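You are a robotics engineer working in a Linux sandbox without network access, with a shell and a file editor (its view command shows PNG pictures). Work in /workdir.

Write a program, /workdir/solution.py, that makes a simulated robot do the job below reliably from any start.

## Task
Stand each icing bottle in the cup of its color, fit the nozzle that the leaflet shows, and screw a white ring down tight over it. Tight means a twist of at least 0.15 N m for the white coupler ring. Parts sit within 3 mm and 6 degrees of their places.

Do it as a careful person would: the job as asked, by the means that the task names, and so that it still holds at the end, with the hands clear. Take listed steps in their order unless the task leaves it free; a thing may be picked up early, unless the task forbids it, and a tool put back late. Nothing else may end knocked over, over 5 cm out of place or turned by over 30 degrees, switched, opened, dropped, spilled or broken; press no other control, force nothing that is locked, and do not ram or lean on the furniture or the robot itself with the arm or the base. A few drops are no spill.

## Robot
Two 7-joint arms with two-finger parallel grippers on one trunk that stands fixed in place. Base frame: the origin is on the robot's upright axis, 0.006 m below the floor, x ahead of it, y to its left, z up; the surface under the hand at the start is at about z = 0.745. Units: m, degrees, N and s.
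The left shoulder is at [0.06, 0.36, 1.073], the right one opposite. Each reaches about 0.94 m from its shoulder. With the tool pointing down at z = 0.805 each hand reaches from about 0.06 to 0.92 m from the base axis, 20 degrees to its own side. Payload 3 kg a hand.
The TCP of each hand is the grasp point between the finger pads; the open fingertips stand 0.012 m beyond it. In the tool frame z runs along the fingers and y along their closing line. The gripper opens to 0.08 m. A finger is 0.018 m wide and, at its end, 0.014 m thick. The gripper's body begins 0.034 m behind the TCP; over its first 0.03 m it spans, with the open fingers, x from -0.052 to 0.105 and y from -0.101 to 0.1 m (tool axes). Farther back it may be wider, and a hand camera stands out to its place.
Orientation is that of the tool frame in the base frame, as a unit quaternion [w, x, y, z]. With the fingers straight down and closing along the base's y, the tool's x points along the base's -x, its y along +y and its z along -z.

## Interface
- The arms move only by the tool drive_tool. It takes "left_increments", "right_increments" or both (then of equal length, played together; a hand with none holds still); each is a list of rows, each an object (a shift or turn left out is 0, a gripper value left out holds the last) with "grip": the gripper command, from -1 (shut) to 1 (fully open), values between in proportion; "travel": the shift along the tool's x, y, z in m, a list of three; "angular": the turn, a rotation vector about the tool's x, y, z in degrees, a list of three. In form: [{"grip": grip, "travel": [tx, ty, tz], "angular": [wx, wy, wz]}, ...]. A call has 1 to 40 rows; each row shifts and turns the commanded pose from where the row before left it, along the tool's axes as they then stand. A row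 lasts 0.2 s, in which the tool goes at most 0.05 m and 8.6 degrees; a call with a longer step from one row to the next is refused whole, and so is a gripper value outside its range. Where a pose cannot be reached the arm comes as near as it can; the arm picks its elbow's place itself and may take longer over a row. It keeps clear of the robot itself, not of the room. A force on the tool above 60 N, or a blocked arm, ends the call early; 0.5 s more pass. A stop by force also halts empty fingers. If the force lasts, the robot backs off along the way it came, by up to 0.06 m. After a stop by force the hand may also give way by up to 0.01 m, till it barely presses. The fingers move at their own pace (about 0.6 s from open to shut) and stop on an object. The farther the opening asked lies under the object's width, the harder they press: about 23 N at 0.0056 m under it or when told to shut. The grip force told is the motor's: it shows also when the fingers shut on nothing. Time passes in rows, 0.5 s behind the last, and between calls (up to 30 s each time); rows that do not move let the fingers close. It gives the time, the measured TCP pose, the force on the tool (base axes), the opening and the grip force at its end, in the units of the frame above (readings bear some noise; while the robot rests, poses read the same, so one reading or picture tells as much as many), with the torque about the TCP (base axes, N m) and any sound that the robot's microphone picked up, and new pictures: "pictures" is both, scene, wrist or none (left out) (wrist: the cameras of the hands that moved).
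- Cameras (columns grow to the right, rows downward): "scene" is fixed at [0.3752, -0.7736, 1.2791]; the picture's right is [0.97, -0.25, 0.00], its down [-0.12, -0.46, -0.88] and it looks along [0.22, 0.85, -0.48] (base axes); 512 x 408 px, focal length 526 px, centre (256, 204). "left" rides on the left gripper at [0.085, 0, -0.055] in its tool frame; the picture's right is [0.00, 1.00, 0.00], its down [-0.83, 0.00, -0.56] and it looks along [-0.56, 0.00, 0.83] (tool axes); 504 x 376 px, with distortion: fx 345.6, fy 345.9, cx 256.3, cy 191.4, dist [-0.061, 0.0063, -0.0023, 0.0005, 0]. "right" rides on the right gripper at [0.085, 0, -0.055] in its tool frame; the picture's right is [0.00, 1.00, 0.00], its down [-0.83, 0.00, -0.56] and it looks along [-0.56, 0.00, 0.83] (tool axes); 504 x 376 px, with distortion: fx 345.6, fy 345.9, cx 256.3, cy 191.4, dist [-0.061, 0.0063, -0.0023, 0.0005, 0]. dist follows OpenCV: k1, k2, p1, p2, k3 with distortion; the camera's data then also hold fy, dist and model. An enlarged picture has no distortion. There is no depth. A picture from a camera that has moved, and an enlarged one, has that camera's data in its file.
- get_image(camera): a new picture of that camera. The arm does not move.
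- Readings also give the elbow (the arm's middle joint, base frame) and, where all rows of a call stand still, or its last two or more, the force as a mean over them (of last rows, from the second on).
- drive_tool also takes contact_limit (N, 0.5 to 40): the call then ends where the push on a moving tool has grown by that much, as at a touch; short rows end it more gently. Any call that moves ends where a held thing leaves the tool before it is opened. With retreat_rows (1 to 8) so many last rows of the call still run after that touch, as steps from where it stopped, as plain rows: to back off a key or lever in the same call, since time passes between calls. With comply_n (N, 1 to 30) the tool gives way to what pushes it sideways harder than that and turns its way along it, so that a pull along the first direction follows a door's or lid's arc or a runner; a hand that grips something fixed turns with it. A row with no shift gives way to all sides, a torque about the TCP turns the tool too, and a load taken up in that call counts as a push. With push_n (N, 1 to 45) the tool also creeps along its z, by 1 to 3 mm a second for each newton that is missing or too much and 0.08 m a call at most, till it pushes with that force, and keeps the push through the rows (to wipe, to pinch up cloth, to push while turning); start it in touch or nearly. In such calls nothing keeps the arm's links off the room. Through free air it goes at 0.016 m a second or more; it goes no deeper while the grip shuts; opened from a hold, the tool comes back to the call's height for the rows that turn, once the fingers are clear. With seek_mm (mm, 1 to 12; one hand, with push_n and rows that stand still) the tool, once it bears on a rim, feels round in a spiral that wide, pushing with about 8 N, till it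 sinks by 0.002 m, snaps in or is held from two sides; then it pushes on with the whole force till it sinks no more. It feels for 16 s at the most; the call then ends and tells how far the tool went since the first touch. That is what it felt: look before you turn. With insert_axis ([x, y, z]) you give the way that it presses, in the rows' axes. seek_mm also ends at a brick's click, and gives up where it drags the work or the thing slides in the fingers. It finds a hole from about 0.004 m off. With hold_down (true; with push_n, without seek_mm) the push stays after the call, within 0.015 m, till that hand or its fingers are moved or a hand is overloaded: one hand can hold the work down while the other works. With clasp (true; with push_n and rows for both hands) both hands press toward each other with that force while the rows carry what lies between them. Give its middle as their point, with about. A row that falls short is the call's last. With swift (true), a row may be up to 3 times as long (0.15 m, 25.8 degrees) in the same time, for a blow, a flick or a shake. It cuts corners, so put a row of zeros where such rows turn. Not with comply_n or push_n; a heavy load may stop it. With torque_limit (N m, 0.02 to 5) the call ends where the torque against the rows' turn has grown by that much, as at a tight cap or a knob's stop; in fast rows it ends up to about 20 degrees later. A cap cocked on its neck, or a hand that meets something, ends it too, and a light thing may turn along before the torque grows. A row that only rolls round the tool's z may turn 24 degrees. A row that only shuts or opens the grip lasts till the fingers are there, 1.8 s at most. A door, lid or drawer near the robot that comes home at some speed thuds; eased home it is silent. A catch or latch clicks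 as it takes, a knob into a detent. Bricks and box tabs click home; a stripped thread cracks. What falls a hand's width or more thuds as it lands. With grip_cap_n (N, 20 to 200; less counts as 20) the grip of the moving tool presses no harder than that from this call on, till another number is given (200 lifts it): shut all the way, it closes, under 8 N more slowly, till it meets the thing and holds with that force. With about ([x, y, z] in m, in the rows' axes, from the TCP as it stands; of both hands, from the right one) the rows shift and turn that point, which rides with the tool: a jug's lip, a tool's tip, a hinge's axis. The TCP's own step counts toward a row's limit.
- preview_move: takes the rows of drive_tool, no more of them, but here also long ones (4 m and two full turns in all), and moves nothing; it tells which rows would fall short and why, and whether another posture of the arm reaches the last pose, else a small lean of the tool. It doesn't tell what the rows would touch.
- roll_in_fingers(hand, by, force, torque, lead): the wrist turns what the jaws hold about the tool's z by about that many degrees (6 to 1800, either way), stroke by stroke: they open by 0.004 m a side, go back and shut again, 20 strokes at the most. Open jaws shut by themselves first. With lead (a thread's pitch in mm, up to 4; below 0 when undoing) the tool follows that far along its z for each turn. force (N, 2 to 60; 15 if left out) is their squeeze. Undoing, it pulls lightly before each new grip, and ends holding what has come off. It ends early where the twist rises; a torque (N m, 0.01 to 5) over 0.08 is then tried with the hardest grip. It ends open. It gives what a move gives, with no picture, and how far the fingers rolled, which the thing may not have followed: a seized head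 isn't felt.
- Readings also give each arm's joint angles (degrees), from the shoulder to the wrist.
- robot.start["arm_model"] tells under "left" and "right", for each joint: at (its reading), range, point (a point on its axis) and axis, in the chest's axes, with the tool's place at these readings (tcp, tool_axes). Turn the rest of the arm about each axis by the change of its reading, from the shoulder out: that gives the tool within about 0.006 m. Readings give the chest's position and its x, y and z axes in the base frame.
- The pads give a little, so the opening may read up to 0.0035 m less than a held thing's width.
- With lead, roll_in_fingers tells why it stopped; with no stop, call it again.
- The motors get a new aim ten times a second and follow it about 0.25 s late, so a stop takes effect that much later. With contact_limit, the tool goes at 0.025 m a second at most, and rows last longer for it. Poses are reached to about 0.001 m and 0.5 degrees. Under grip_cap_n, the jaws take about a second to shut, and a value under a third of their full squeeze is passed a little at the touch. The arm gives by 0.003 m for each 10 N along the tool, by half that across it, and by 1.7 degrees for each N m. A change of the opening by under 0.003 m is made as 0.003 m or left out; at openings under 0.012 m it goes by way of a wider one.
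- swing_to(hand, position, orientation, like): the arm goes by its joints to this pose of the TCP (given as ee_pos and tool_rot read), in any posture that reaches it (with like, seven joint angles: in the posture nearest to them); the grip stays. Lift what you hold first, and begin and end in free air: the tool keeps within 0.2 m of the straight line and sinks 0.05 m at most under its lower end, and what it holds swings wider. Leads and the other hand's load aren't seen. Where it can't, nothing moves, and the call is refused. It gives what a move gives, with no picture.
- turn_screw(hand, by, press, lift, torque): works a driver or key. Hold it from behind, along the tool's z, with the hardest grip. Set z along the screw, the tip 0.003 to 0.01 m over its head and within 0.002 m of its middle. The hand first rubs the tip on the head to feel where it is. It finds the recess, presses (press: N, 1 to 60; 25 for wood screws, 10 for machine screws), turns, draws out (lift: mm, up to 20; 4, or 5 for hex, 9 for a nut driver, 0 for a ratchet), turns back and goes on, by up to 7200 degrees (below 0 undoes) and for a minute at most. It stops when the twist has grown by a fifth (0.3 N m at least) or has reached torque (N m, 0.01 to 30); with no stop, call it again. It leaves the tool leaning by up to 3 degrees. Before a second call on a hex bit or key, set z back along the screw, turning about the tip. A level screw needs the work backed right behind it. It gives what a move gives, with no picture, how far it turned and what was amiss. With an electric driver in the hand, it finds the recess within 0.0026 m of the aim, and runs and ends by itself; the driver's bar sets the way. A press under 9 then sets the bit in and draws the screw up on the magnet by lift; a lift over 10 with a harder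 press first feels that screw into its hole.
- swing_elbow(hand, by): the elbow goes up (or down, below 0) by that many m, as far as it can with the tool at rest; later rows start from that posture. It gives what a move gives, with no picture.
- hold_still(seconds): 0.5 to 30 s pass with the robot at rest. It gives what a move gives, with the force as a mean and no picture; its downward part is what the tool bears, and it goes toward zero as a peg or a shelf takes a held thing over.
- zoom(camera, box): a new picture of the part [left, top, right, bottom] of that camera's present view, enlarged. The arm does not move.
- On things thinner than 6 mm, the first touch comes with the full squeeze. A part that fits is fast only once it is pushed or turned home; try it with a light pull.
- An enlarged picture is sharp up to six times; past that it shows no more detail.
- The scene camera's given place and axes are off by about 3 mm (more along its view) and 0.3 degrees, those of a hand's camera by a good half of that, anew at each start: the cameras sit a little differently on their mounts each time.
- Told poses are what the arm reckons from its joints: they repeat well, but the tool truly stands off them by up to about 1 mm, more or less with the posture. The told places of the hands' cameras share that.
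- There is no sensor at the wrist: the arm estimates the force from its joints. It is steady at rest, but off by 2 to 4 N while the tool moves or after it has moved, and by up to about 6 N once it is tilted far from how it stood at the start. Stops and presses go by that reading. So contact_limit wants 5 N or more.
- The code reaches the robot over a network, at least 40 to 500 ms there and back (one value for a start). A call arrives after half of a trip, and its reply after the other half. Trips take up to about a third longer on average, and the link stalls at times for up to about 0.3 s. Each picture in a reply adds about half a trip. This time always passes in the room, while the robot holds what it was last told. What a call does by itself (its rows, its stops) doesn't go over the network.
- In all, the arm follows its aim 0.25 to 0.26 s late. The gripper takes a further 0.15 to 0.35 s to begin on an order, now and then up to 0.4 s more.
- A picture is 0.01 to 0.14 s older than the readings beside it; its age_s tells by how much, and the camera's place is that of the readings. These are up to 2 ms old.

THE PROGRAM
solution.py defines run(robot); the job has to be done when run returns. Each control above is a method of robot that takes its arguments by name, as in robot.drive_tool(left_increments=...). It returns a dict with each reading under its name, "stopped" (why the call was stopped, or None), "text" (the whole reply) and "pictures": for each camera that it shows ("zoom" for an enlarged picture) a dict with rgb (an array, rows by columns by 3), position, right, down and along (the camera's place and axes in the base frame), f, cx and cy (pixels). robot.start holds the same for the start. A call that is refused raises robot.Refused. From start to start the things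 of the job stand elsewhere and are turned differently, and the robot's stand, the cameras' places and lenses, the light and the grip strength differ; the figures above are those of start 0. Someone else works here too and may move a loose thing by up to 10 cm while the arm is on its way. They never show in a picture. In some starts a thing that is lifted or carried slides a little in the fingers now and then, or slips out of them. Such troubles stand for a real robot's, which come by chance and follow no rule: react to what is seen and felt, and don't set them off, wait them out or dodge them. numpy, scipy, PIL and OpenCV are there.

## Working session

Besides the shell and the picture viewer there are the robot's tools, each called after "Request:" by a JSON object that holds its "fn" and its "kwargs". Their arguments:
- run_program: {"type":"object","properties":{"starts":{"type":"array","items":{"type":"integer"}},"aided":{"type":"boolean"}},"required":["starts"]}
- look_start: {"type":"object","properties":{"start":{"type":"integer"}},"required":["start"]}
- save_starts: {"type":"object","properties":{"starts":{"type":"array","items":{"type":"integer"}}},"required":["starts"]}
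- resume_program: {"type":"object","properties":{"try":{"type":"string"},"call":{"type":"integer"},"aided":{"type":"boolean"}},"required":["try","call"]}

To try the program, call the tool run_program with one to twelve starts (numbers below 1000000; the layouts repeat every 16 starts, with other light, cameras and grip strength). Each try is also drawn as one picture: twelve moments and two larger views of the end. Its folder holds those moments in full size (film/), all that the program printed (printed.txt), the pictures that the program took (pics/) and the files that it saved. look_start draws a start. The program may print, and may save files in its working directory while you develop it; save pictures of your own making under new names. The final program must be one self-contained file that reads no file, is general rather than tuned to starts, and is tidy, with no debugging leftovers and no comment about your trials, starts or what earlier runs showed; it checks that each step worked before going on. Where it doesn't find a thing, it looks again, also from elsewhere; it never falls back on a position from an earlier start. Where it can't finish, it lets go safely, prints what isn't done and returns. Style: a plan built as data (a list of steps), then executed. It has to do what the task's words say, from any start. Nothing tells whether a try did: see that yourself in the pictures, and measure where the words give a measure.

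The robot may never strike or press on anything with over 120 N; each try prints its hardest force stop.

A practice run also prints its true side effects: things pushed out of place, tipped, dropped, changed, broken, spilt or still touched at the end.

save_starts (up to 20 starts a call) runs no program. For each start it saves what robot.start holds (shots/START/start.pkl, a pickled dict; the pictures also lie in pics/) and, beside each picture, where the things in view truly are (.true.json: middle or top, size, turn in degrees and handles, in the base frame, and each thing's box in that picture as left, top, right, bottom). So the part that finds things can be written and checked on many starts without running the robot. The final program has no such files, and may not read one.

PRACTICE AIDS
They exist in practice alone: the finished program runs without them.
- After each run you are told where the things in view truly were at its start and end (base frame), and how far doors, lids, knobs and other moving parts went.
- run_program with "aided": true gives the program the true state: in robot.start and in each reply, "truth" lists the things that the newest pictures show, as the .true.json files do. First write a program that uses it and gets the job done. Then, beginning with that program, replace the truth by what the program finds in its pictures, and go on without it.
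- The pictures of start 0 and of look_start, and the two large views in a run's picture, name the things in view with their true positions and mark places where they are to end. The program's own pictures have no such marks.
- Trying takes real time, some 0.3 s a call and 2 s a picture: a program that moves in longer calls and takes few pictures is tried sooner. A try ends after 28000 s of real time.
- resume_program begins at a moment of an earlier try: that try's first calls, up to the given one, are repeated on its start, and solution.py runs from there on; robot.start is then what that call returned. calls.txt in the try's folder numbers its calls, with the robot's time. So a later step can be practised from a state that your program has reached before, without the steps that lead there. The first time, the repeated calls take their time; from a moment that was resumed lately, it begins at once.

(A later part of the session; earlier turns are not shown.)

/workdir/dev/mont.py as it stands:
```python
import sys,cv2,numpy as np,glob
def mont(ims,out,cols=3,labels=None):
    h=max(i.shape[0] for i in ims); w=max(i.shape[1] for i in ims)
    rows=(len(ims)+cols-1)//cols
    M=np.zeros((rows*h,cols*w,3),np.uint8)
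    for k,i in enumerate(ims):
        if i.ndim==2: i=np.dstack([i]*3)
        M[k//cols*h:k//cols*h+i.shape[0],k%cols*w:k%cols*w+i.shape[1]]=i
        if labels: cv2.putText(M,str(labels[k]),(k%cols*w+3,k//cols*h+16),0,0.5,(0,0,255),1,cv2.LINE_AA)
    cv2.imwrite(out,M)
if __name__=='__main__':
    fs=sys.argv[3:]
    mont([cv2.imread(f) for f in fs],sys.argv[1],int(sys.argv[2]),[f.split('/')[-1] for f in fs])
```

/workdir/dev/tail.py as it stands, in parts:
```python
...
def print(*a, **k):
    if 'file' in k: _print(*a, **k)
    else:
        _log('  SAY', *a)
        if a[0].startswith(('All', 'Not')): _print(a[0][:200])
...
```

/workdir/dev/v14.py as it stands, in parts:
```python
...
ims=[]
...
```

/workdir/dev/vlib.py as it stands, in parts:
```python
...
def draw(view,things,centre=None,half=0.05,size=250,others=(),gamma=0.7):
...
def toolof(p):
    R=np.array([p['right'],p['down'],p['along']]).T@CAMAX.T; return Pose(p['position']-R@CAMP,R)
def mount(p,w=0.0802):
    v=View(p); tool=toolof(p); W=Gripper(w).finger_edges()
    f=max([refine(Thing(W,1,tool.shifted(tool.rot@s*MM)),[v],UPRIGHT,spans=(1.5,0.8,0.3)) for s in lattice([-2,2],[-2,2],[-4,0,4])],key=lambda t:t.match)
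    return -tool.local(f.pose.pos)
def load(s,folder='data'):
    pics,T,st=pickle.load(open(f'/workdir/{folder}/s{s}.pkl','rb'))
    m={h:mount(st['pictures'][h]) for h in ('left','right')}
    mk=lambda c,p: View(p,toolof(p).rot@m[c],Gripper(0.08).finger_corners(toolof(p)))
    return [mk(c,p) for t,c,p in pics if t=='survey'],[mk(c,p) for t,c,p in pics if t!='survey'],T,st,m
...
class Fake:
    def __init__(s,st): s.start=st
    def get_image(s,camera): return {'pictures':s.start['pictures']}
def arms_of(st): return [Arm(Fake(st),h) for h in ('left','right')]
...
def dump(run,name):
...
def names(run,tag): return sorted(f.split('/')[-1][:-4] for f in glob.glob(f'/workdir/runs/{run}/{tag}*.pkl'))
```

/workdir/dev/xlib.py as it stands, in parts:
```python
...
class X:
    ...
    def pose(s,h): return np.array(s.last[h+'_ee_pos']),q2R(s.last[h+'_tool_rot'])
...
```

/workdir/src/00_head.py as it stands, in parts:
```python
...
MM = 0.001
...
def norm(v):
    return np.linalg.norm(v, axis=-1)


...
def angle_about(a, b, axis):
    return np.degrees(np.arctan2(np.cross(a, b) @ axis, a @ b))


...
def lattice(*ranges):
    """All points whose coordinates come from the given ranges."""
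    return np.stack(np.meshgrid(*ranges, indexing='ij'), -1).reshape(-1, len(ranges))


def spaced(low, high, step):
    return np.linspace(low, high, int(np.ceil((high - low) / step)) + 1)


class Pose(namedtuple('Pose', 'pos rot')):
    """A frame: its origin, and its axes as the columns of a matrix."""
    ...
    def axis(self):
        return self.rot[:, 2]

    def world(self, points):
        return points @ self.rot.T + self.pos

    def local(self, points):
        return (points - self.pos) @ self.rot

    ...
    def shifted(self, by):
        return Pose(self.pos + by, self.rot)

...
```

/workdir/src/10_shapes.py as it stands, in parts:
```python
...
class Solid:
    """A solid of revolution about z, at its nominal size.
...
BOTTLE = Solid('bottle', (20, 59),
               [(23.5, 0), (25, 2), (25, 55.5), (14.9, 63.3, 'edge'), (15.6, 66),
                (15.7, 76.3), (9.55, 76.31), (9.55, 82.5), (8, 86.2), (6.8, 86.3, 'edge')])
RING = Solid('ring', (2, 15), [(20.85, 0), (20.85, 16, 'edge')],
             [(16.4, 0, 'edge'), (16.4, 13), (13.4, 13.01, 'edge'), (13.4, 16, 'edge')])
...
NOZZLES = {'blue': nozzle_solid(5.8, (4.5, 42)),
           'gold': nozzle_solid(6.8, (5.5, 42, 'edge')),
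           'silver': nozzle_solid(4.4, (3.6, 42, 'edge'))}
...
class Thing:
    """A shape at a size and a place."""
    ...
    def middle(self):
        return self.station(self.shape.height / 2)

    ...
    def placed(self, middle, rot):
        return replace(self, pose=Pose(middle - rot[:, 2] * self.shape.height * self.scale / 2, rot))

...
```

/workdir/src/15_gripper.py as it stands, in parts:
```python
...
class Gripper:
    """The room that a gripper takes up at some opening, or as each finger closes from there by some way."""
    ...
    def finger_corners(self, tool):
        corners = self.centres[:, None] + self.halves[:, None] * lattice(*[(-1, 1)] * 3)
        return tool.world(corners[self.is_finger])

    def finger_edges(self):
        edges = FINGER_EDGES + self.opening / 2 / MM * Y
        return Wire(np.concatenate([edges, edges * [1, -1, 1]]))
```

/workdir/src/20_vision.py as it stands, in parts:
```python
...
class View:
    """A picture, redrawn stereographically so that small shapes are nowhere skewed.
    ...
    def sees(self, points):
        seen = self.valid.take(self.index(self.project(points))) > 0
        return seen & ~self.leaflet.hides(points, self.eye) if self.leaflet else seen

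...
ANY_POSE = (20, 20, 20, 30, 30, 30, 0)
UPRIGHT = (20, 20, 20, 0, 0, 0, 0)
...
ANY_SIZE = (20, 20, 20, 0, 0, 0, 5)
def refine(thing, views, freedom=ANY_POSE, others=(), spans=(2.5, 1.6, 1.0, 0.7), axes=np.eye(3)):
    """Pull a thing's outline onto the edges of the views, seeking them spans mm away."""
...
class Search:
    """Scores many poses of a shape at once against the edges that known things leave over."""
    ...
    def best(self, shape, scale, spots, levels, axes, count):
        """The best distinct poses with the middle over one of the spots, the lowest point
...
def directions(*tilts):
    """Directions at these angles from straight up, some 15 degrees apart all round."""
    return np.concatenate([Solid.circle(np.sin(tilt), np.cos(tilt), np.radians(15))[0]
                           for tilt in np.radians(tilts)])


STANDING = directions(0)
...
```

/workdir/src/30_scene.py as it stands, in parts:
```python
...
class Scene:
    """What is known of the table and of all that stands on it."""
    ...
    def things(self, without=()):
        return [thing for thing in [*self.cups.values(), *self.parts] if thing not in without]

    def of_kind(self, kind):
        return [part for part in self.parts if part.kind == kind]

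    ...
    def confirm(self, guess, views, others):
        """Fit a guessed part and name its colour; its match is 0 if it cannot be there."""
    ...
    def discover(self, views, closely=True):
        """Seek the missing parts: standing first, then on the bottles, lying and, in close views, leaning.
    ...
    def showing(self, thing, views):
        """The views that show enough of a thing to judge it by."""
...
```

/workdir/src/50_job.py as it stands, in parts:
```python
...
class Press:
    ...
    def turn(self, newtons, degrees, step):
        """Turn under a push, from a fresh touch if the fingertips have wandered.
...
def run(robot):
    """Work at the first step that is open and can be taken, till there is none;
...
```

```bash
cd /workdir/dev; cat >> vlib.py <<'E'
import json
def picfiles(run): return sorted([f for f in glob.glob(f'/workdir/runs/{run}/pics/*.png') if not f.split('/')[-1].startswith('000')],key=lambda f:int(f.split('/')[-1].split('_')[0]))
def rawpic(f):
    p=json.load(open(f[:-4]+'.json')); p={k:np.array(v) if isinstance(v,list) else v for k,v in p.items()}; p['rgb']=cv2.imread(f)[...,::-1].copy(); p['side']='left' if 'left' in f.split('/')[-1] else 'right'; return p
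class Replay:
    def __init__(s,run):
        s.F=picfiles(run); s.m={p['side']:mount(p) for p in map(rawpic,s.F[:2])}
    def view(s,n,leaflet=None,w=0.08):
        p=rawpic(s.F[n-1]); v=View(p,toolof(p).rot@s.m[p['side']],Gripper(w).finger_corners(toolof(p)),leaflet); v.tool=toolof(p); v.side=p['side']; return v
    def views(s,ns,leaflet=None,w=0.08): return [s.view(n,leaflet,w) for n in ns]
def ds(t): return '%s %s t%.0f s%.3f m%.2f'%(t,(t.middle*1e3).round(1),t.tilt,t.scale,t.match)
E
cat > r1.py <<'E'
from vlib import *
R=Replay(sys.argv[1]); print(R.m); views=R.views(range(3,15))
search = Search(views, [], np.array([0.6, 0, 0.745]))
spots = lattice(spaced(0.3, 0.9, 3 * MM), spaced(-0.65, 0.5, 3 * MM))
levels = 0.742 + np.array([-0.012, -0.004, 0.004, 0.012])
for shape in (RING,BOTTLE):
    for thing in search.best(shape, 1.0, spots, levels, STANDING, 3):
        t=refine(refine(thing, views, ANY_SIZE), views, ANY_SIZE); print(ds(t),'%.4f'%t.pose.pos[2])
S=Scene(views); S.discover(views,closely=False); L=S.leaflet
print(S.table,S.scale,L.frame.pos,angle_about(-Y,L.frame.rot[:,0],Z),L.width,S.board)
for t in S.things(): print(ds(t))
E
python r1.py 043_start217
```

```text
{'left': array([-0.0033, -0.0003,  0.0042]), 'right': array([-0.0021, -0.0004,  0.0035])}
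 ring [ 637.4 -162.8  742.7] t0 s1.027 m0.59 0.7345
 ring [759.5  54.9 737.7] t0 s1.037 m0.54 0.7294
 ring [ 538.6 -189.5  742.6] t0 s1.028 m0.58 0.7344
 bottle [621.4 298.5 780.6] t0 s1.016 m0.66 0.7368
 bottle [744.6 244.9 780.5] t0 s1.013 m0.60 0.7368
 bottle [758.6 -27.6 774. ] t0 s1.029 m0.59 0.7296
0.7294937356444758 1.0276553637872878 [0.8387 0.0201 0.7295] -0.5000000000000031 0.4440181522902293 [ 0.728  -0.18    0.7435]
green cup [630.8 -19.8 743.6] t0 s1.028 m0.41
yellow cup [627.2  69.5 743.6] t0 s1.028 m0.41
pink cup [624.7 158.2 743.6] t0 s1.028 m0.40
pink bottle [621.7 298.6 780.2] t0 s1.028 m0.66
yellow bottle [758.6 -27.5 773.8] t0 s1.028 m0.60
green bottle [744.8 244.9 779.9] t0 s1.028 m0.57
white ring [ 637.4 -162.8  742.8] t0 s1.028 m0.62
white ring [ 538.6 -189.5  742.8] t0 s1.028 m0.58
white ring [759.6  54.9 737. ] t0 s1.028 m0.57
silver nozzle [ 716.5 -379.7  756.5] t0 s1.028 m0.70
gold nozzle [ 411.9 -180.   758.7] t0 s1.028 m0.50
blue nozzle [ 821.9 -270.   756.3] t0 s1.028 m0.49
```

```bash
cd /workdir/dev; cat > r2.py <<'E'
from vlib import *
R=Replay('043_start217'); ims=[]
for n in (1,2):
    p=rawpic(R.F[n-1]); v=View(p); tool=toolof(p); W=Gripper(0.0802).finger_edges()
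    fs=sorted([refine(Thing(W,1,tool.shifted(tool.rot@s*MM)),[v],UPRIGHT,spans=(1.5,0.8,0.3)) for s in lattice([-2,2],[-2,2],[-4,0,4])],key=lambda t:-t.match)
    print([(tuple((-tool.local(f.pose.pos)*1e3).round(1).tolist()),round(float(f.match),2)) for f in fs])
    ims.append(draw(v,fs[:1],tool.world(0.045*Y),0.025,380)); ims.append(draw(v,fs[:1],tool.world(-0.045*Y),0.025,380))
views=R.views(range(3,15)); S=Scene(views); S.discover(views,closely=False)
for ns in ((16,17),(18,19),(20,21),(22,23),(24,25)):
    V=R.views(ns,S.leaflet); print(ns,[(v.side,v.eye.round(3)) for v in V])
    for t in S.things():
        if len(S.showing(t,V))>1:
            r=refine(t,V,UPRIGHT,S.things([t])); print('  ',ds(r),'bottom %.4f'%r.bottom, '' if t.kind=='cup' else ds(S.confirm(t,V,S.things([t]))))
    if ns[0] in (16,20): ims+=[cv2.resize(draw(v,S.things(),others=S.things()),(380,380)) for v in V]
cv2.imwrite('v.png',np.vstack([np.hstack(ims[:4]),np.hstack(ims[4:8])]))
E
python r2.py
```

```text
[((-3.3, -0.3, 4.2), 0.82), ((-3.3, -0.3, 4.2), 0.82), ((0.2, -2.9, 1.5), 0.55), ((0.2, -2.8, 1.5), 0.55), ((0.2, -2.8, 1.5), 0.54), ((0.3, 2.3, 1.6), 0.49), ((0.3, 2.3, 1.5), 0.49), ((0.3, 2.3, 1.5), 0.49), ((0.5, 2.3, 1.1), 0.44), ((0.3, -2.8, -0.2), 0.3), ((0.4, 2.2, -3.0), 0.25), ((-0.8, -2.0, -4.5), 0.16)]
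[((-2.1, -0.4, 3.5), 0.85), ((-2.1, -0.4, 3.5), 0.85), ((-2.1, -0.4, 3.5), 0.85), ((1.6, -3.0, 0.8), 0.55), ((1.6, -3.0, 0.8), 0.55), ((1.5, 2.1, 1.0), 0.5), ((1.4, 2.1, 0.9), 0.49), ((1.5, 2.1, 0.8), 0.49), ((1.5, 2.0, -3.8), 0.34), ((1.6, -2.9, -3.8), 0.33), ((-2.0, -0.4, -2.8), 0.32), ((0.1, 1.0, -4.8), 0.26)]
(16, 17) [('right', array([0.507, 0.068, 0.921])), ('right', array([0.734, 0.008, 0.922]))]
   green cup [631.2 -20.  744.7] t0 s1.028 m0.40 bottom 0.7347 
   yellow cup [627.5  69.4 743.2] t0 s1.028 m0.41 bottom 0.7332 
   pink cup [623.3 157.1 746.4] t0 s1.028 m0.43 bottom 0.7364 
(18, 19) [('left', array([0.648, 0.244, 0.923])), ('left', array([0.83 , 0.295, 0.924]))]
   green bottle [745.6 248.9 779. ] t0 s1.028 m0.06 bottom 0.7347 green bottle [744.3 249.2 779.3] t0 s1.028 m0.00
(20, 21) [('right', array([ 0.327, -0.229,  0.904])), ('right', array([ 0.511, -0.179,  0.904]))]
   gold nozzle [ 412.3 -178.2  756.2] t0 s1.028 m0.73 bottom 0.7347 gold nozzle [ 412.3 -178.2  756.2] t0 s1.028 m0.00
(22, 23) [('right', array([ 0.881, -0.304,  0.916])), ('right', array([ 0.724, -0.27 ,  0.901]))]
   blue nozzle [ 821.5 -269.8  757. ] t0 s1.028 m0.71 bottom 0.7354 blue nozzle [ 821.5 -269.8  757. ] t0 s1.028 m0.00
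(24, 25) [('right', array([ 0.555, -0.263,  0.994])), ('right', array([ 0.317, -0.124,  1.025]))]
   white ring [ 539.  -188.8  742.7] t0 s1.028 m0.74 bottom 0.7345 white ring [ 539.  -188.8  742.7] t0 s1.028 m0.74
   gold nozzle [ 411.8 -178.2  755.5] t0 s1.028 m0.63 bottom 0.7339 gold nozzle [ 411.8 -178.2  755.5] t0 s1.028 m0.63
```

View /workdir/dev/v.png

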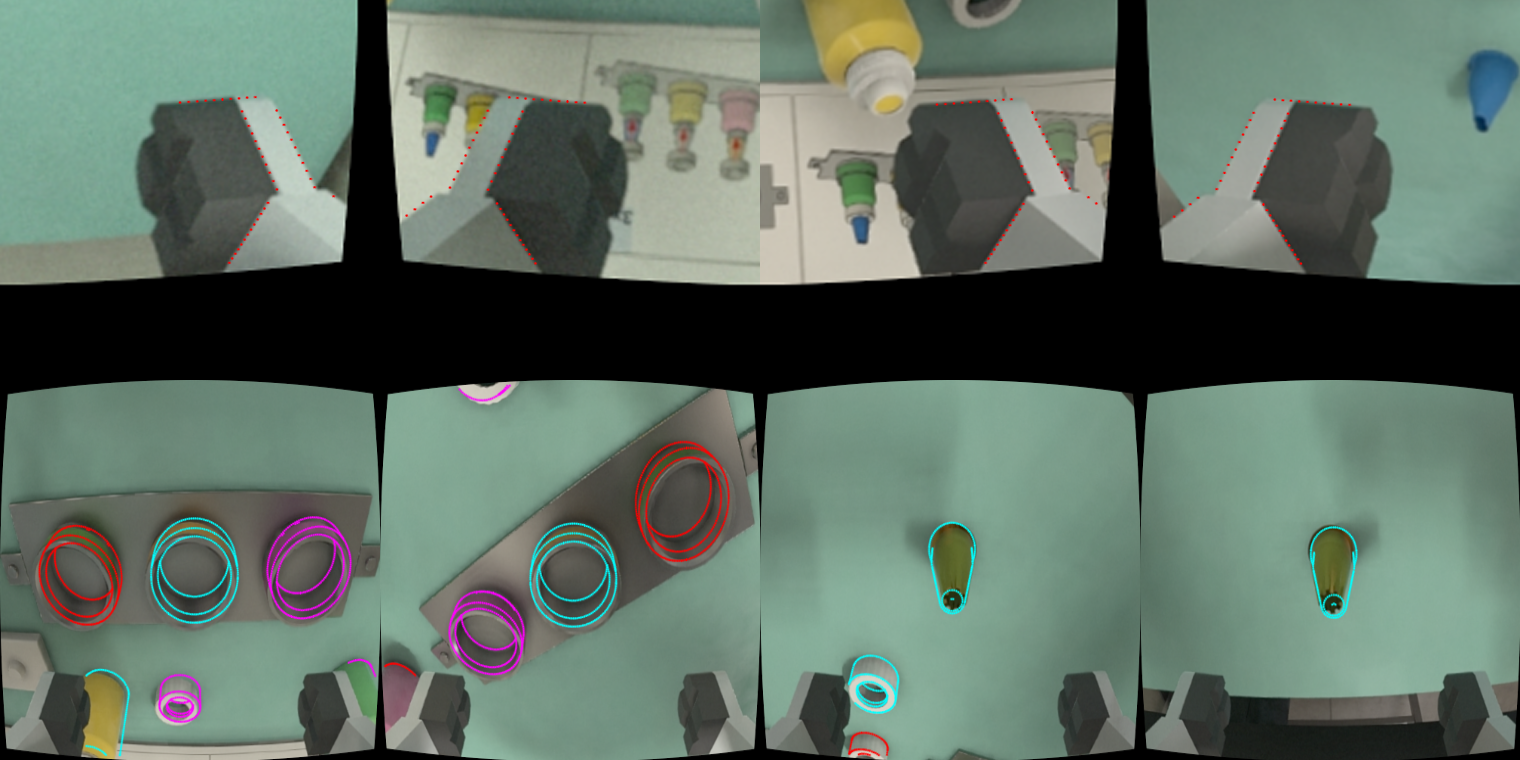

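```bash
cd /workdir/dev; cat > r3.py <<'E'
from vlib import *
from multiprocessing import Pool
TR={}
for f in glob.glob('/workdir/shots/*/pics/*.true.json')+glob.glob('/workdir/shots/*/*.true.json'):
    s=int(f.split('/shots/')[1].split('/')[0]); T=json.load(open(f)); T=T if isinstance(T,list) else T.get('things',T)
    for t in T:
        if 'peg' in t['name']: sc=t['size'][0]/0.2; TR[s%16]=(t['centre'][2]-t['size'][2]/2,sc)
def one(run):
    R=Replay(run); views=R.views(range(3,15)); tb,sc=TR[int(run.split('start')[1])%16]
    spots = lattice(spaced(0.3, 0.9, 3 * MM), spaced(-0.65, 0.5, 3 * MM))
    levels = 0.742 + np.array([-0.012, -0.004, 0.004, 0.012]); out=[]
    for V in (views[:6],views[6:]):
        search = Search(V, [], np.array([0.6, 0, 0.745]))
        for shape in (RING,BOTTLE):
            for thing in search.best(shape, 1.0, spots, levels, STANDING, 3):
                t=refine(refine(thing, V, ANY_SIZE), V, ANY_SIZE)
                out.append((V[0].side,t.kind,sum(bool(v.sees(t.middle)) for v in V),t.match,t.pose.pos[2]-tb,t.scale/sc))
    return run,out
if __name__=='__main__':
    print({k:np.round(v,4).tolist() for k,v in sorted(TR.items())})
    runs={r.split('start')[1]:r.split('/')[-1] for r in sorted(glob.glob('/workdir/runs/0*')) if r.split('/')[-1][:3] in ('026','031','032','034','037','043')}
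    with Pool(2) as p: res=dict(p.map(one,list(runs.values())))
    pickle.dump(res,open('r3.pkl','wb')); print(len(res))
E
time python r3.py
```

```text
{0: [0.7455, 0.95], 1: [0.737, 1.005], 2: [0.7395, 0.97], 3: [0.744, 1.005], 4: [0.747, 0.975], 5: [0.737, 1.01], 6: [0.7405, 1.07], 7: [0.7345, 1.075], 8: [0.7465, 0.96], 9: [0.735, 1.03], 10: [0.739, 1.005], 11: [0.743, 0.995], 12: [0.733, 1.01], 13: [0.741, 0.975], 14: [0.733, 1.02], 15: [0.7405, 1.075]}
62
real	1m27.000s
user	2m47.964s
sys	0m1.139s
```

```bash
cd /workdir/dev; cat > r4.py <<'E'
import pickle,numpy as np
res=pickle.load(open('r3.pkl','rb'))
for kind in ('ring','bottle'):
    for n in range(1,7):
        a=np.array([(z*1e3,s) for o in res.values() for sd,k,c,m,z,s in o if k==kind and c==n and m>0.5])
        if len(a): print(kind,n,len(a),'z med %.1f p5 %.1f p95 %.1f min %.1f max %.1f'%(np.median(a[:,0]),*np.percentile(a[:,0],[5,95,0,100])),'s %.3f %.3f %.3f'%tuple(np.percentile(a[:,1],[50,2,98])))
E=[]
for run,o in res.items():
    g=[(z*1e3,s) for sd,k,c,m,z,s in o if m>0.5 and c>=4]
    z=np.array([x[0] for x in g]); E.append((np.median(z),np.median([x[1] for x in g]),len(g),run,np.sort(z).round(1)))
E.sort(key=lambda e:e[0])
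for e in E[:4]+E[-4:]+[e for e in E if '217' in e[3]]: print('%.1f %.3f'%e[:2],*e[2:])
print(min(e[2] for e in E),np.std([e[0] for e in E]),np.mean([e[0] for e in E]),np.percentile([e[1] for e in E],[0,50,100]))
E
python r4.py
```

```text
ring 1 77 z med 1.1 p5 -13.0 p95 20.3 min -17.2 max 23.1 s 0.996 0.943 1.042
ring 2 103 z med 0.1 p5 -2.1 p95 16.4 min -20.5 max 21.4 s 0.999 0.948 1.008
ring 3 39 z med -0.2 p5 -1.7 p95 0.9 min -2.0 max 1.1 s 1.001 0.995 1.005
ring 4 49 z med -0.2 p5 -1.2 p95 0.8 min -1.4 max 1.7 s 1.000 0.996 1.005
ring 5 45 z med -0.1 p5 -0.9 p95 0.6 min -1.3 max 0.8 s 1.000 0.995 1.006
ring 6 26 z med -0.1 p5 -0.9 p95 0.3 min -1.1 max 0.4 s 1.001 0.997 1.004
bottle 1 55 z med 0.4 p5 -15.8 p95 7.5 min -16.8 max 29.3 s 0.999 0.952 1.042
bottle 2 80 z med 0.9 p5 -2.0 p95 4.1 min -5.1 max 6.1 s 0.993 0.983 1.007
bottle 3 70 z med 1.1 p5 -0.2 p95 3.1 min -0.7 max 5.3 s 0.994 0.985 1.003
bottle 4 36 z med 1.1 p5 0.1 p95 2.2 min -0.3 max 2.3 s 0.994 0.988 0.998
bottle 5 18 z med 1.1 p5 0.1 p95 1.8 min -0.4 max 1.8 s 0.993 0.987 0.998
bottle 6 14 z med 0.7 p5 -0.1 p95 1.4 min -0.1 max 1.4 s 0.996 0.992 1.001
-1.0 1.002 3 034_start173 [-1.4 -1.  -0.2]
-0.8 1.004 4 043_start213 [-0.9 -0.8 -0.8  2.2]
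-0.8 1.002 3 043_start221 [-1.2 -0.8 -0.5]
-0.8 1.001 4 034_start165 [-1.3 -0.9 -0.7  2.1]
1.1 0.994 1 032_start158 [1.1]
1.2 0.994 2 032_start146 [0.7 1.7]
1.3 0.997 2 032_start148 [1.2 1.4]
1.4 0.994 2 043_start212 [1.2 1.5]
-0.2 0.997 3 043_start217 [-0.3 -0.2  1.8]
0 nan nan [nan nan nan]
numpy/_core/fromnumeric.py:3860: RuntimeWarning: Mean of empty slice.
  return _methods._mean(a, axis=axis, dtype=dtype,
numpy/_core/_methods.py:144: RuntimeWarning: invalid value encountered in scalar divide
  ret = ret.dtype.type(ret / rcount)
```

```bash
cd /workdir/dev; sed -i 's/m>0.5 and c>=4/m>0.5 and c>=3/' r4.py; python r4.py | tail -10; cd ../runs; for d in 03[124]*; do grep " has .* cup" $d/log.txt | head -3 | grep -o "m0\.[0-9]*" | tr -d m | sort | head -1; done | sort | tr '\n' ' '; echo; for d in 03[124]*; do grep " seen .* cup" $d/log.txt | head -3 | grep -o "m0\.[0-9]*" | tr -d m | sort | sed -n 2p; done | sort | tr '\n' ' '
```

```text
-0.8 1.003 5 043_start213 [-0.9 -0.8 -0.8  1.1  2.2]
-0.7 1.001 5 034_start165 [-1.3 -0.9 -0.7 -0.3  2.1]
-0.4 0.995 4 037_start211 [-0.9 -0.6 -0.1 -0. ]
-0.4 1.000 4 043_start222 [-0.9 -0.6 -0.2  0.7]
1.0 0.996 4 043_start212 [0.6 0.8 1.2 1.5]
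1.1 0.997 6 031_start141 [-1.1  0.6  0.9  1.3  2.   2.4]
1.3 0.994 4 031_start135 [-0.4  0.2  2.4  2.7]
2.0 0.995 4 034_start167 [-0.1  1.7  2.4  3.2]
0.8 0.992 4 043_start217 [-0.3 -0.2  1.8  1.8]
3 0.4914336736939649 0.2847124444950668 [0.99105602 0.99811631 1.00519649]
0.43 0.43 0.44 0.44 0.45 0.45 0.46 0.46 0.46 0.46 0.46 0.46 0.47 0.48 0.48 0.48 0.48 0.48 0.48 0.48 0.48 0.48 0.49 0.49 0.50 0.50 0.50 0.51 0.51 0.52 0.52 0.53 0.54 0.54 0.54 0.54 
0.42 0.43 0.43 0.43 0.43 0.44 0.45 0.45 0.45 0.45 0.46 0.46 0.46 0.46 0.48 0.48 0.48 0.49 0.49 0.49 0.49 0.50 0.50 0.51 0.51 0.51 0.51 0.51 0.52 0.52 0.53 0.54 0.55 0.56 0.56 0.59 
```

View /workdir/runs/043_start215/film.png

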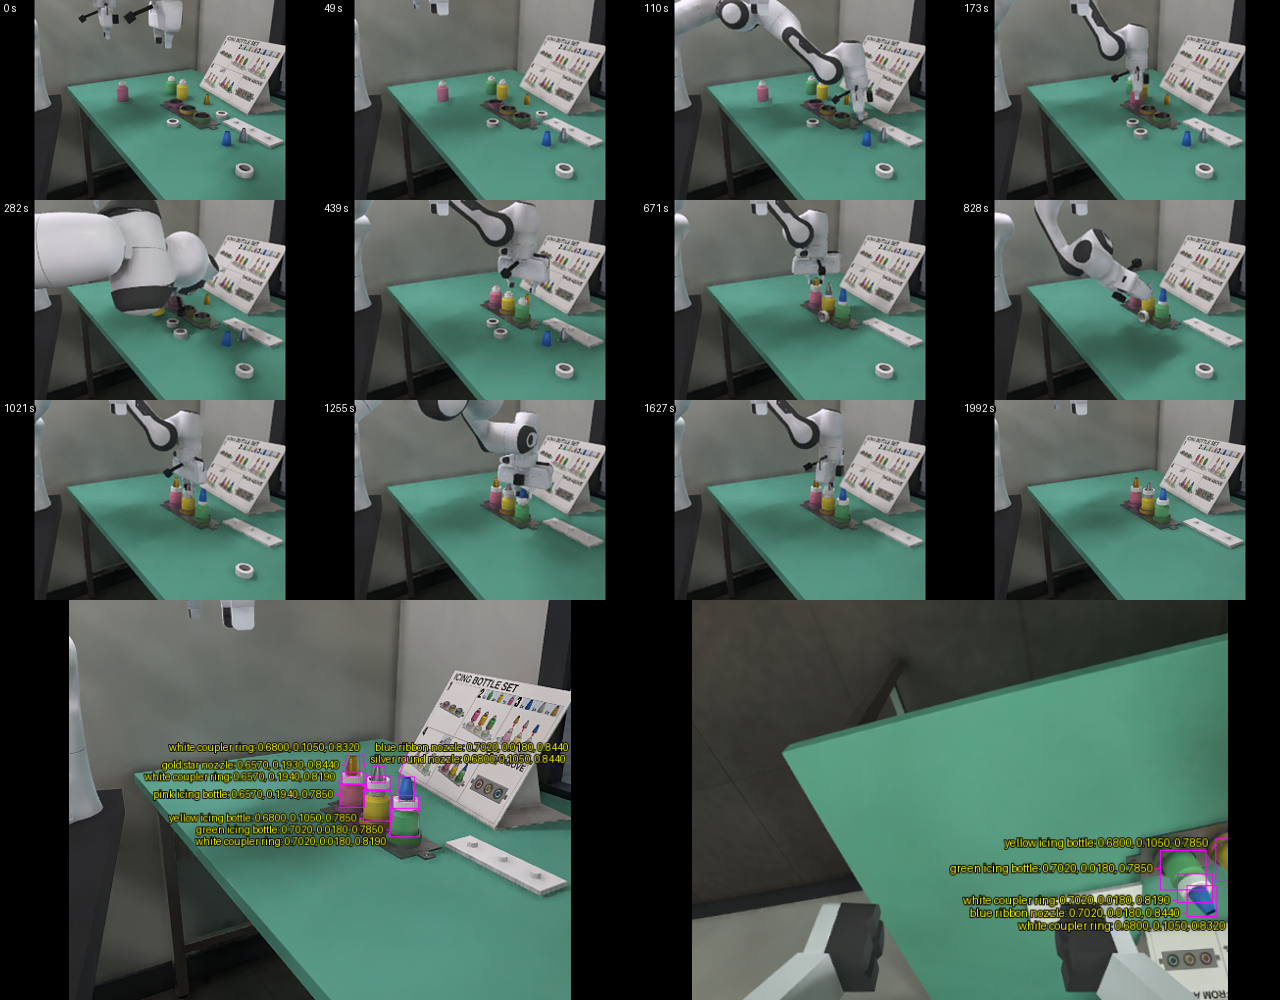

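```bash
cd /workdir/dev; cat > r5.py <<'E'
from vlib import *
run=sys.argv[1]; F=picfiles(run); G=[l.split() for l in open(f'/workdir/runs/{run}/calls.txt') if 'get_image' in l]
a,b=map(float,sys.argv[2:4]); ims=[]
for n,(f,g) in enumerate(zip(F,G),1):
    if a<float(g[1])<b:
        im=cv2.resize(cv2.imread(f)[40:,84:420],(250,250)); cv2.putText(im,f'{n} c{g[0]} {float(g[1]):.0f}s',(3,14),0,0.5,(0,255,255),1); ims.append(im)
ims=ims[:30]
while len(ims)%6: ims.append(ims[0]*0)
cv2.imwrite('v.png',np.vstack([np.hstack(ims[i:i+6]) for i in range(0,len(ims),6)]))
E
python r5.py 043_start215 760 1000
```

```text
(no output)
```

View /workdir/dev/v.png

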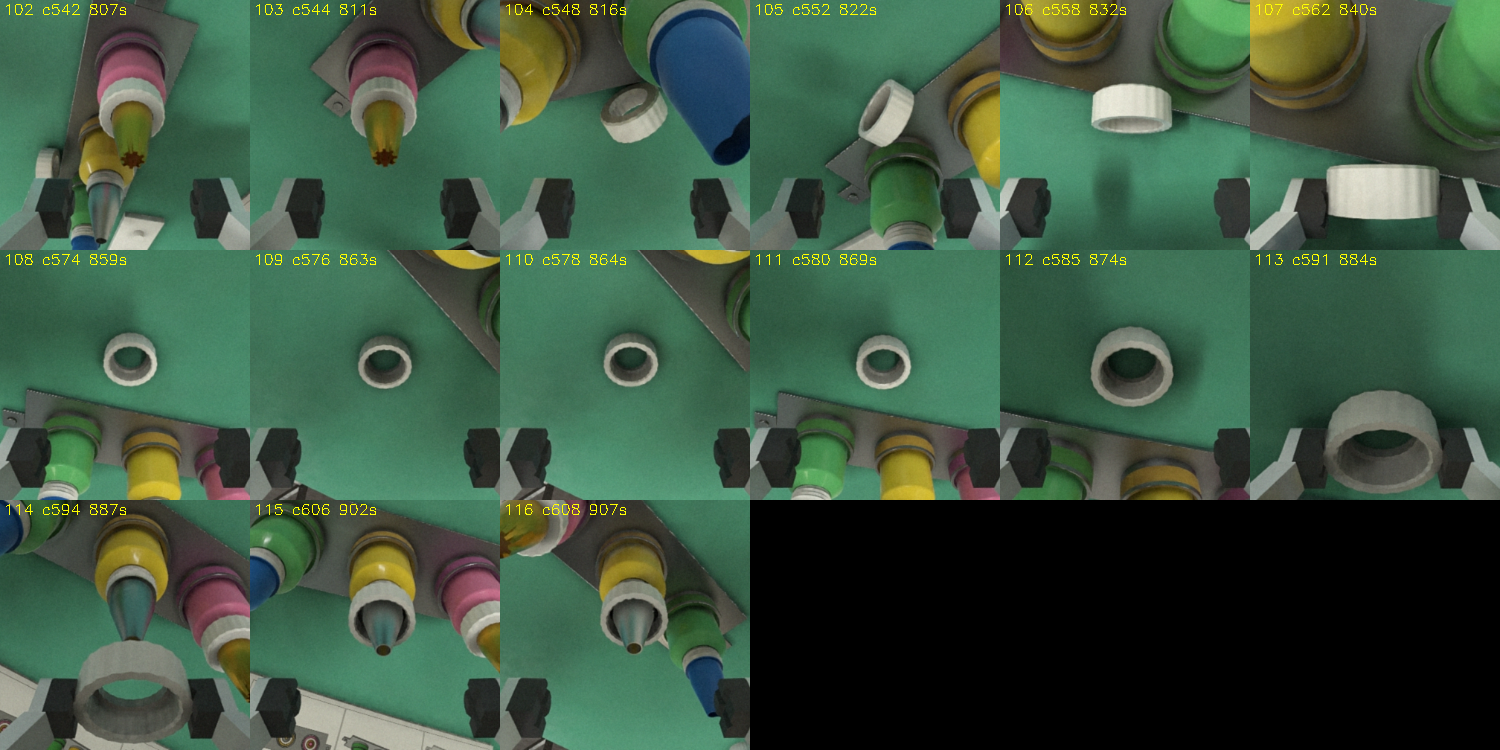

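```bash
cd /workdir/dev; cat > r6.py <<'E'
from vlib import *
from multiprocessing import Pool
def both(t,V,others):
    out=[]
    for rot in (np.eye(3),turn(X,180)):
        g=t.placed(t.middle,t.pose.rot@rot); p=refine(g,V,ANY_POSE,others,(2.5,1.6,1.0)); p=refine(p,V,ANY_POSE,others,(1.2,0.7)); out.append(p)
    return out
def one(run):
    o=[]
    for n in names(run,'upd'):
        V,S,d=dump(run,n)
        for t in S.of_kind('ring'):
            W=S.showing(t,V)
            if len(W)>1:
                a,b=both(t,W,S.things([t]))
                if max(a.match,b.match)>0.42: o.append((a.match-b.match,a.match,np.mean([norm(v.eye-t.middle) for v in W]),t.bottom-S.table,t.tilt,run,n))
    return o
if __name__=='__main__':
    R=Replay('043_start215'); S=Scene(R.views(range(3,15)))
    for ns,lv,ax in (((104,105),0,directions(90)),((108,109),0,STANDING),((110,111),0,STANDING),((115,116),0.088,STANDING)):
        V=R.views(ns,w=0.07); c=V[0].eye+V[0].axes[:,2]*0.19; sp=c[:2]+lattice(*[spaced(-.04,.04,.002)]*2)
        g=Search(V,[],c).best(RING,S.scale,sp,[S.table+lv],ax,1)[0]
        oth=[Thing(NOZZLES['silver'],S.scale,g.pose)] if lv else []
        print(ns,[(ds(p),p.pose.axis.round(1)) for p in both(g,V,oth)])
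    runs=[r.split('/')[-1] for r in sorted(glob.glob('/workdir/runs/03[124]*'))]
    with Pool(2) as p: o=sum(p.map(one,runs),[])
    pickle.dump(o,open('r6.pkl','wb'))
    for nm,sel in (('close low',lambda x:x[2]<0.22 and x[3]<0.03),('far low',lambda x:x[2]>=0.22 and x[3]<0.03),('close high',lambda x:x[2]<0.22 and x[3]>0.03),('far high',lambda x:x[2]>=0.22 and x[3]>0.03)):
        s=sorted(filter(sel,o)); print(nm,len(s),np.percentile([x[0] for x in s],[0,1,5,25,50,95]).round(2))
        for x in s[:3]: print('   ',np.round(x[:5],2),*x[5:])
E
time python r6.py
```

```text
(104, 105) [(' ring [635.7  37.2 757.8] t90 s1.072 m0.52', array([ 0.9,  0.4, -0. ])), (' ring [634.4  38.8 758.7] t90 s1.072 m0.44', array([-0.9, -0.5, -0. ]))]
(108, 109) [(' ring [585.4  22.7 745.3] t6 s1.072 m0.40', array([ 0.1, -0. ,  1. ])), (' ring [585.5  22.7 744. ] t178 s1.072 m0.49', array([-0.,  0., -1.]))]
(110, 111) [(' ring [585.3  22.7 743.9] t1 s1.072 m0.40', array([ 0., -0.,  1.])), (' ring [585.3  22.8 743.7] t179 s1.072 m0.53', array([-0.,  0., -1.]))]
(115, 116) [(' ring [682.3 106.3 832.7] t2 s1.072 m0.45', array([ 0., -0.,  1.])), (' ring [681.6 106.7 831.5] t178 s1.072 m0.39', array([ 0.,  0., -1.]))]
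close low 184 [0.16 0.24 0.28 0.33 0.35 0.4 ]
    [0.16 0.54 0.22 0.   0.  ] 032_start154 upd083
    [0.22 0.53 0.22 0.   0.11] 031_start128 upd078
    [ 0.24  0.54  0.22 -0.    0.  ] 032_start154 upd077
far low 162 [0.16 0.21 0.26 0.3  0.34 0.4 ]
    [ 0.16  0.53  0.23 -0.    0.  ] 031_start128 upd025
    [0.17 0.57 0.24 0.   0.  ] 032_start154 upd092
    [0.23 0.62 0.24 0.   0.  ] 031_start104 upd048
close high 302 [0.02 0.09 0.12 0.18 0.23 0.34]
    [0.02 0.59 0.18 0.07 0.  ] 031_start133 upd090
    [0.07 0.52 0.19 0.07 0.  ] 031_start130 upd161
    [0.08 0.63 0.21 0.07 0.  ] 032_start152 upd103
far high 3 [0.13 0.13 0.13 0.14 0.14 0.16]
    [0.13 0.61 0.25 0.07 0.  ] 032_start145 upd128
    [0.14 0.64 0.24 0.07 0.  ] 032_start145 upd146
    [0.16 0.66 0.26 0.07 0.  ] 032_start145 upd143
real	1m8.305s
user	1m59.269s
sys	0m1.034s
```

```bash
cd /workdir/dev; cat > r7.py <<'E'
from r6 import *
R=Replay('043_start215'); sc=1.075; tb=0.7345; ims=[]; cases=[]
for ns,lv,ax in (((104,105),0,directions(90)),((108,109),0,directions(180)),((110,111),0,directions(180)),((115,116),0.088,directions(180))):
    V=R.views(ns,w=0.07); c=V[0].eye+V[0].axes[:,2]*0.19; sp=c[:2]+lattice(*[spaced(-.04,.04,.002)]*2)
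    g=Search(V,[],c).best(RING,sc,sp,[tb+lv],ax,1)[0]
    oth=[Thing(NOZZLES['silver'],sc,Pose(np.array([*g.middle[:2],tb+0.0871]),np.eye(3)))] if lv else []
    p=refine(g,V,ANY_POSE,oth); cases.append((p,V,oth))
    ims+=[draw(v,[p],p.middle,0.032,370,oth) for v in V]
cv2.imwrite('v.png',np.vstack([np.hstack(ims[:4]),np.hstack(ims[4:8])]))
for ri in (16.0,16.4,16.8,17.2):
  for e in ((),('edge',)):
    for lip in (13,14):
        sh=Solid('ring', (2, 15), [(20.85, 0)+e, (20.85, 16, 'edge')],[(ri, 0, 'edge'), (ri, lip), (13.4, lip+.01, 'edge'), (13.4, 16, 'edge')])
        print(ri,e,lip,[' / '.join('%.2f'%q.match for q in both(replace(p,shape=sh),V,oth)) for p,V,oth in cases])
E
python r7.py
```

```text
16.0 () 13 ['0.50 / 0.43', '0.49 / 0.41', '0.53 / 0.42', '0.45 / 0.44']
16.0 () 14 ['0.51 / 0.44', '0.47 / 0.41', '0.53 / 0.41', '0.46 / 0.42']
16.0 ('edge',) 13 ['0.49 / 0.46', '0.51 / 0.41', '0.53 / 0.42', '0.43 / 0.44']
16.0 ('edge',) 14 ['0.49 / 0.45', '0.50 / 0.41', '0.52 / 0.41', '0.43 / 0.42']
16.4 () 13 ['0.52 / 0.44', '0.49 / 0.40', '0.53 / 0.41', '0.44 / 0.43']
16.4 () 14 ['0.51 / 0.42', '0.47 / 0.40', '0.52 / 0.41', '0.45 / 0.43']
16.4 ('edge',) 13 ['0.49 / 0.43', '0.51 / 0.40', '0.53 / 0.41', '0.48 / 0.43']
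16.4 ('edge',) 14 ['0.49 / 0.43', '0.51 / 0.40', '0.53 / 0.41', '0.49 / 0.43']
16.8 () 13 ['0.52 / 0.46', '0.47 / 0.40', '0.52 / 0.41', '0.41 / 0.43']
16.8 () 14 ['0.52 / 0.42', '0.47 / 0.40', '0.52 / 0.41', '0.41 / 0.43']
16.8 ('edge',) 13 ['0.50 / 0.42', '0.49 / 0.40', '0.53 / 0.41', '0.49 / 0.43']
16.8 ('edge',) 14 ['0.50 / 0.43', '0.49 / 0.40', '0.52 / 0.41', '0.48 / 0.43']
17.2 () 13 ['0.53 / 0.45', '0.47 / 0.39', '0.51 / 0.40', '0.43 / 0.43']
17.2 () 14 ['0.53 / 0.43', '0.46 / 0.39', '0.50 / 0.40', '0.43 / 0.43']
17.2 ('edge',) 13 ['0.51 / 0.43', '0.47 / 0.39', '0.52 / 0.40', '0.47 / 0.43']
17.2 ('edge',) 14 ['0.50 / 0.43', '0.47 / 0.39', '0.51 / 0.40', '0.47 / 0.43']
```

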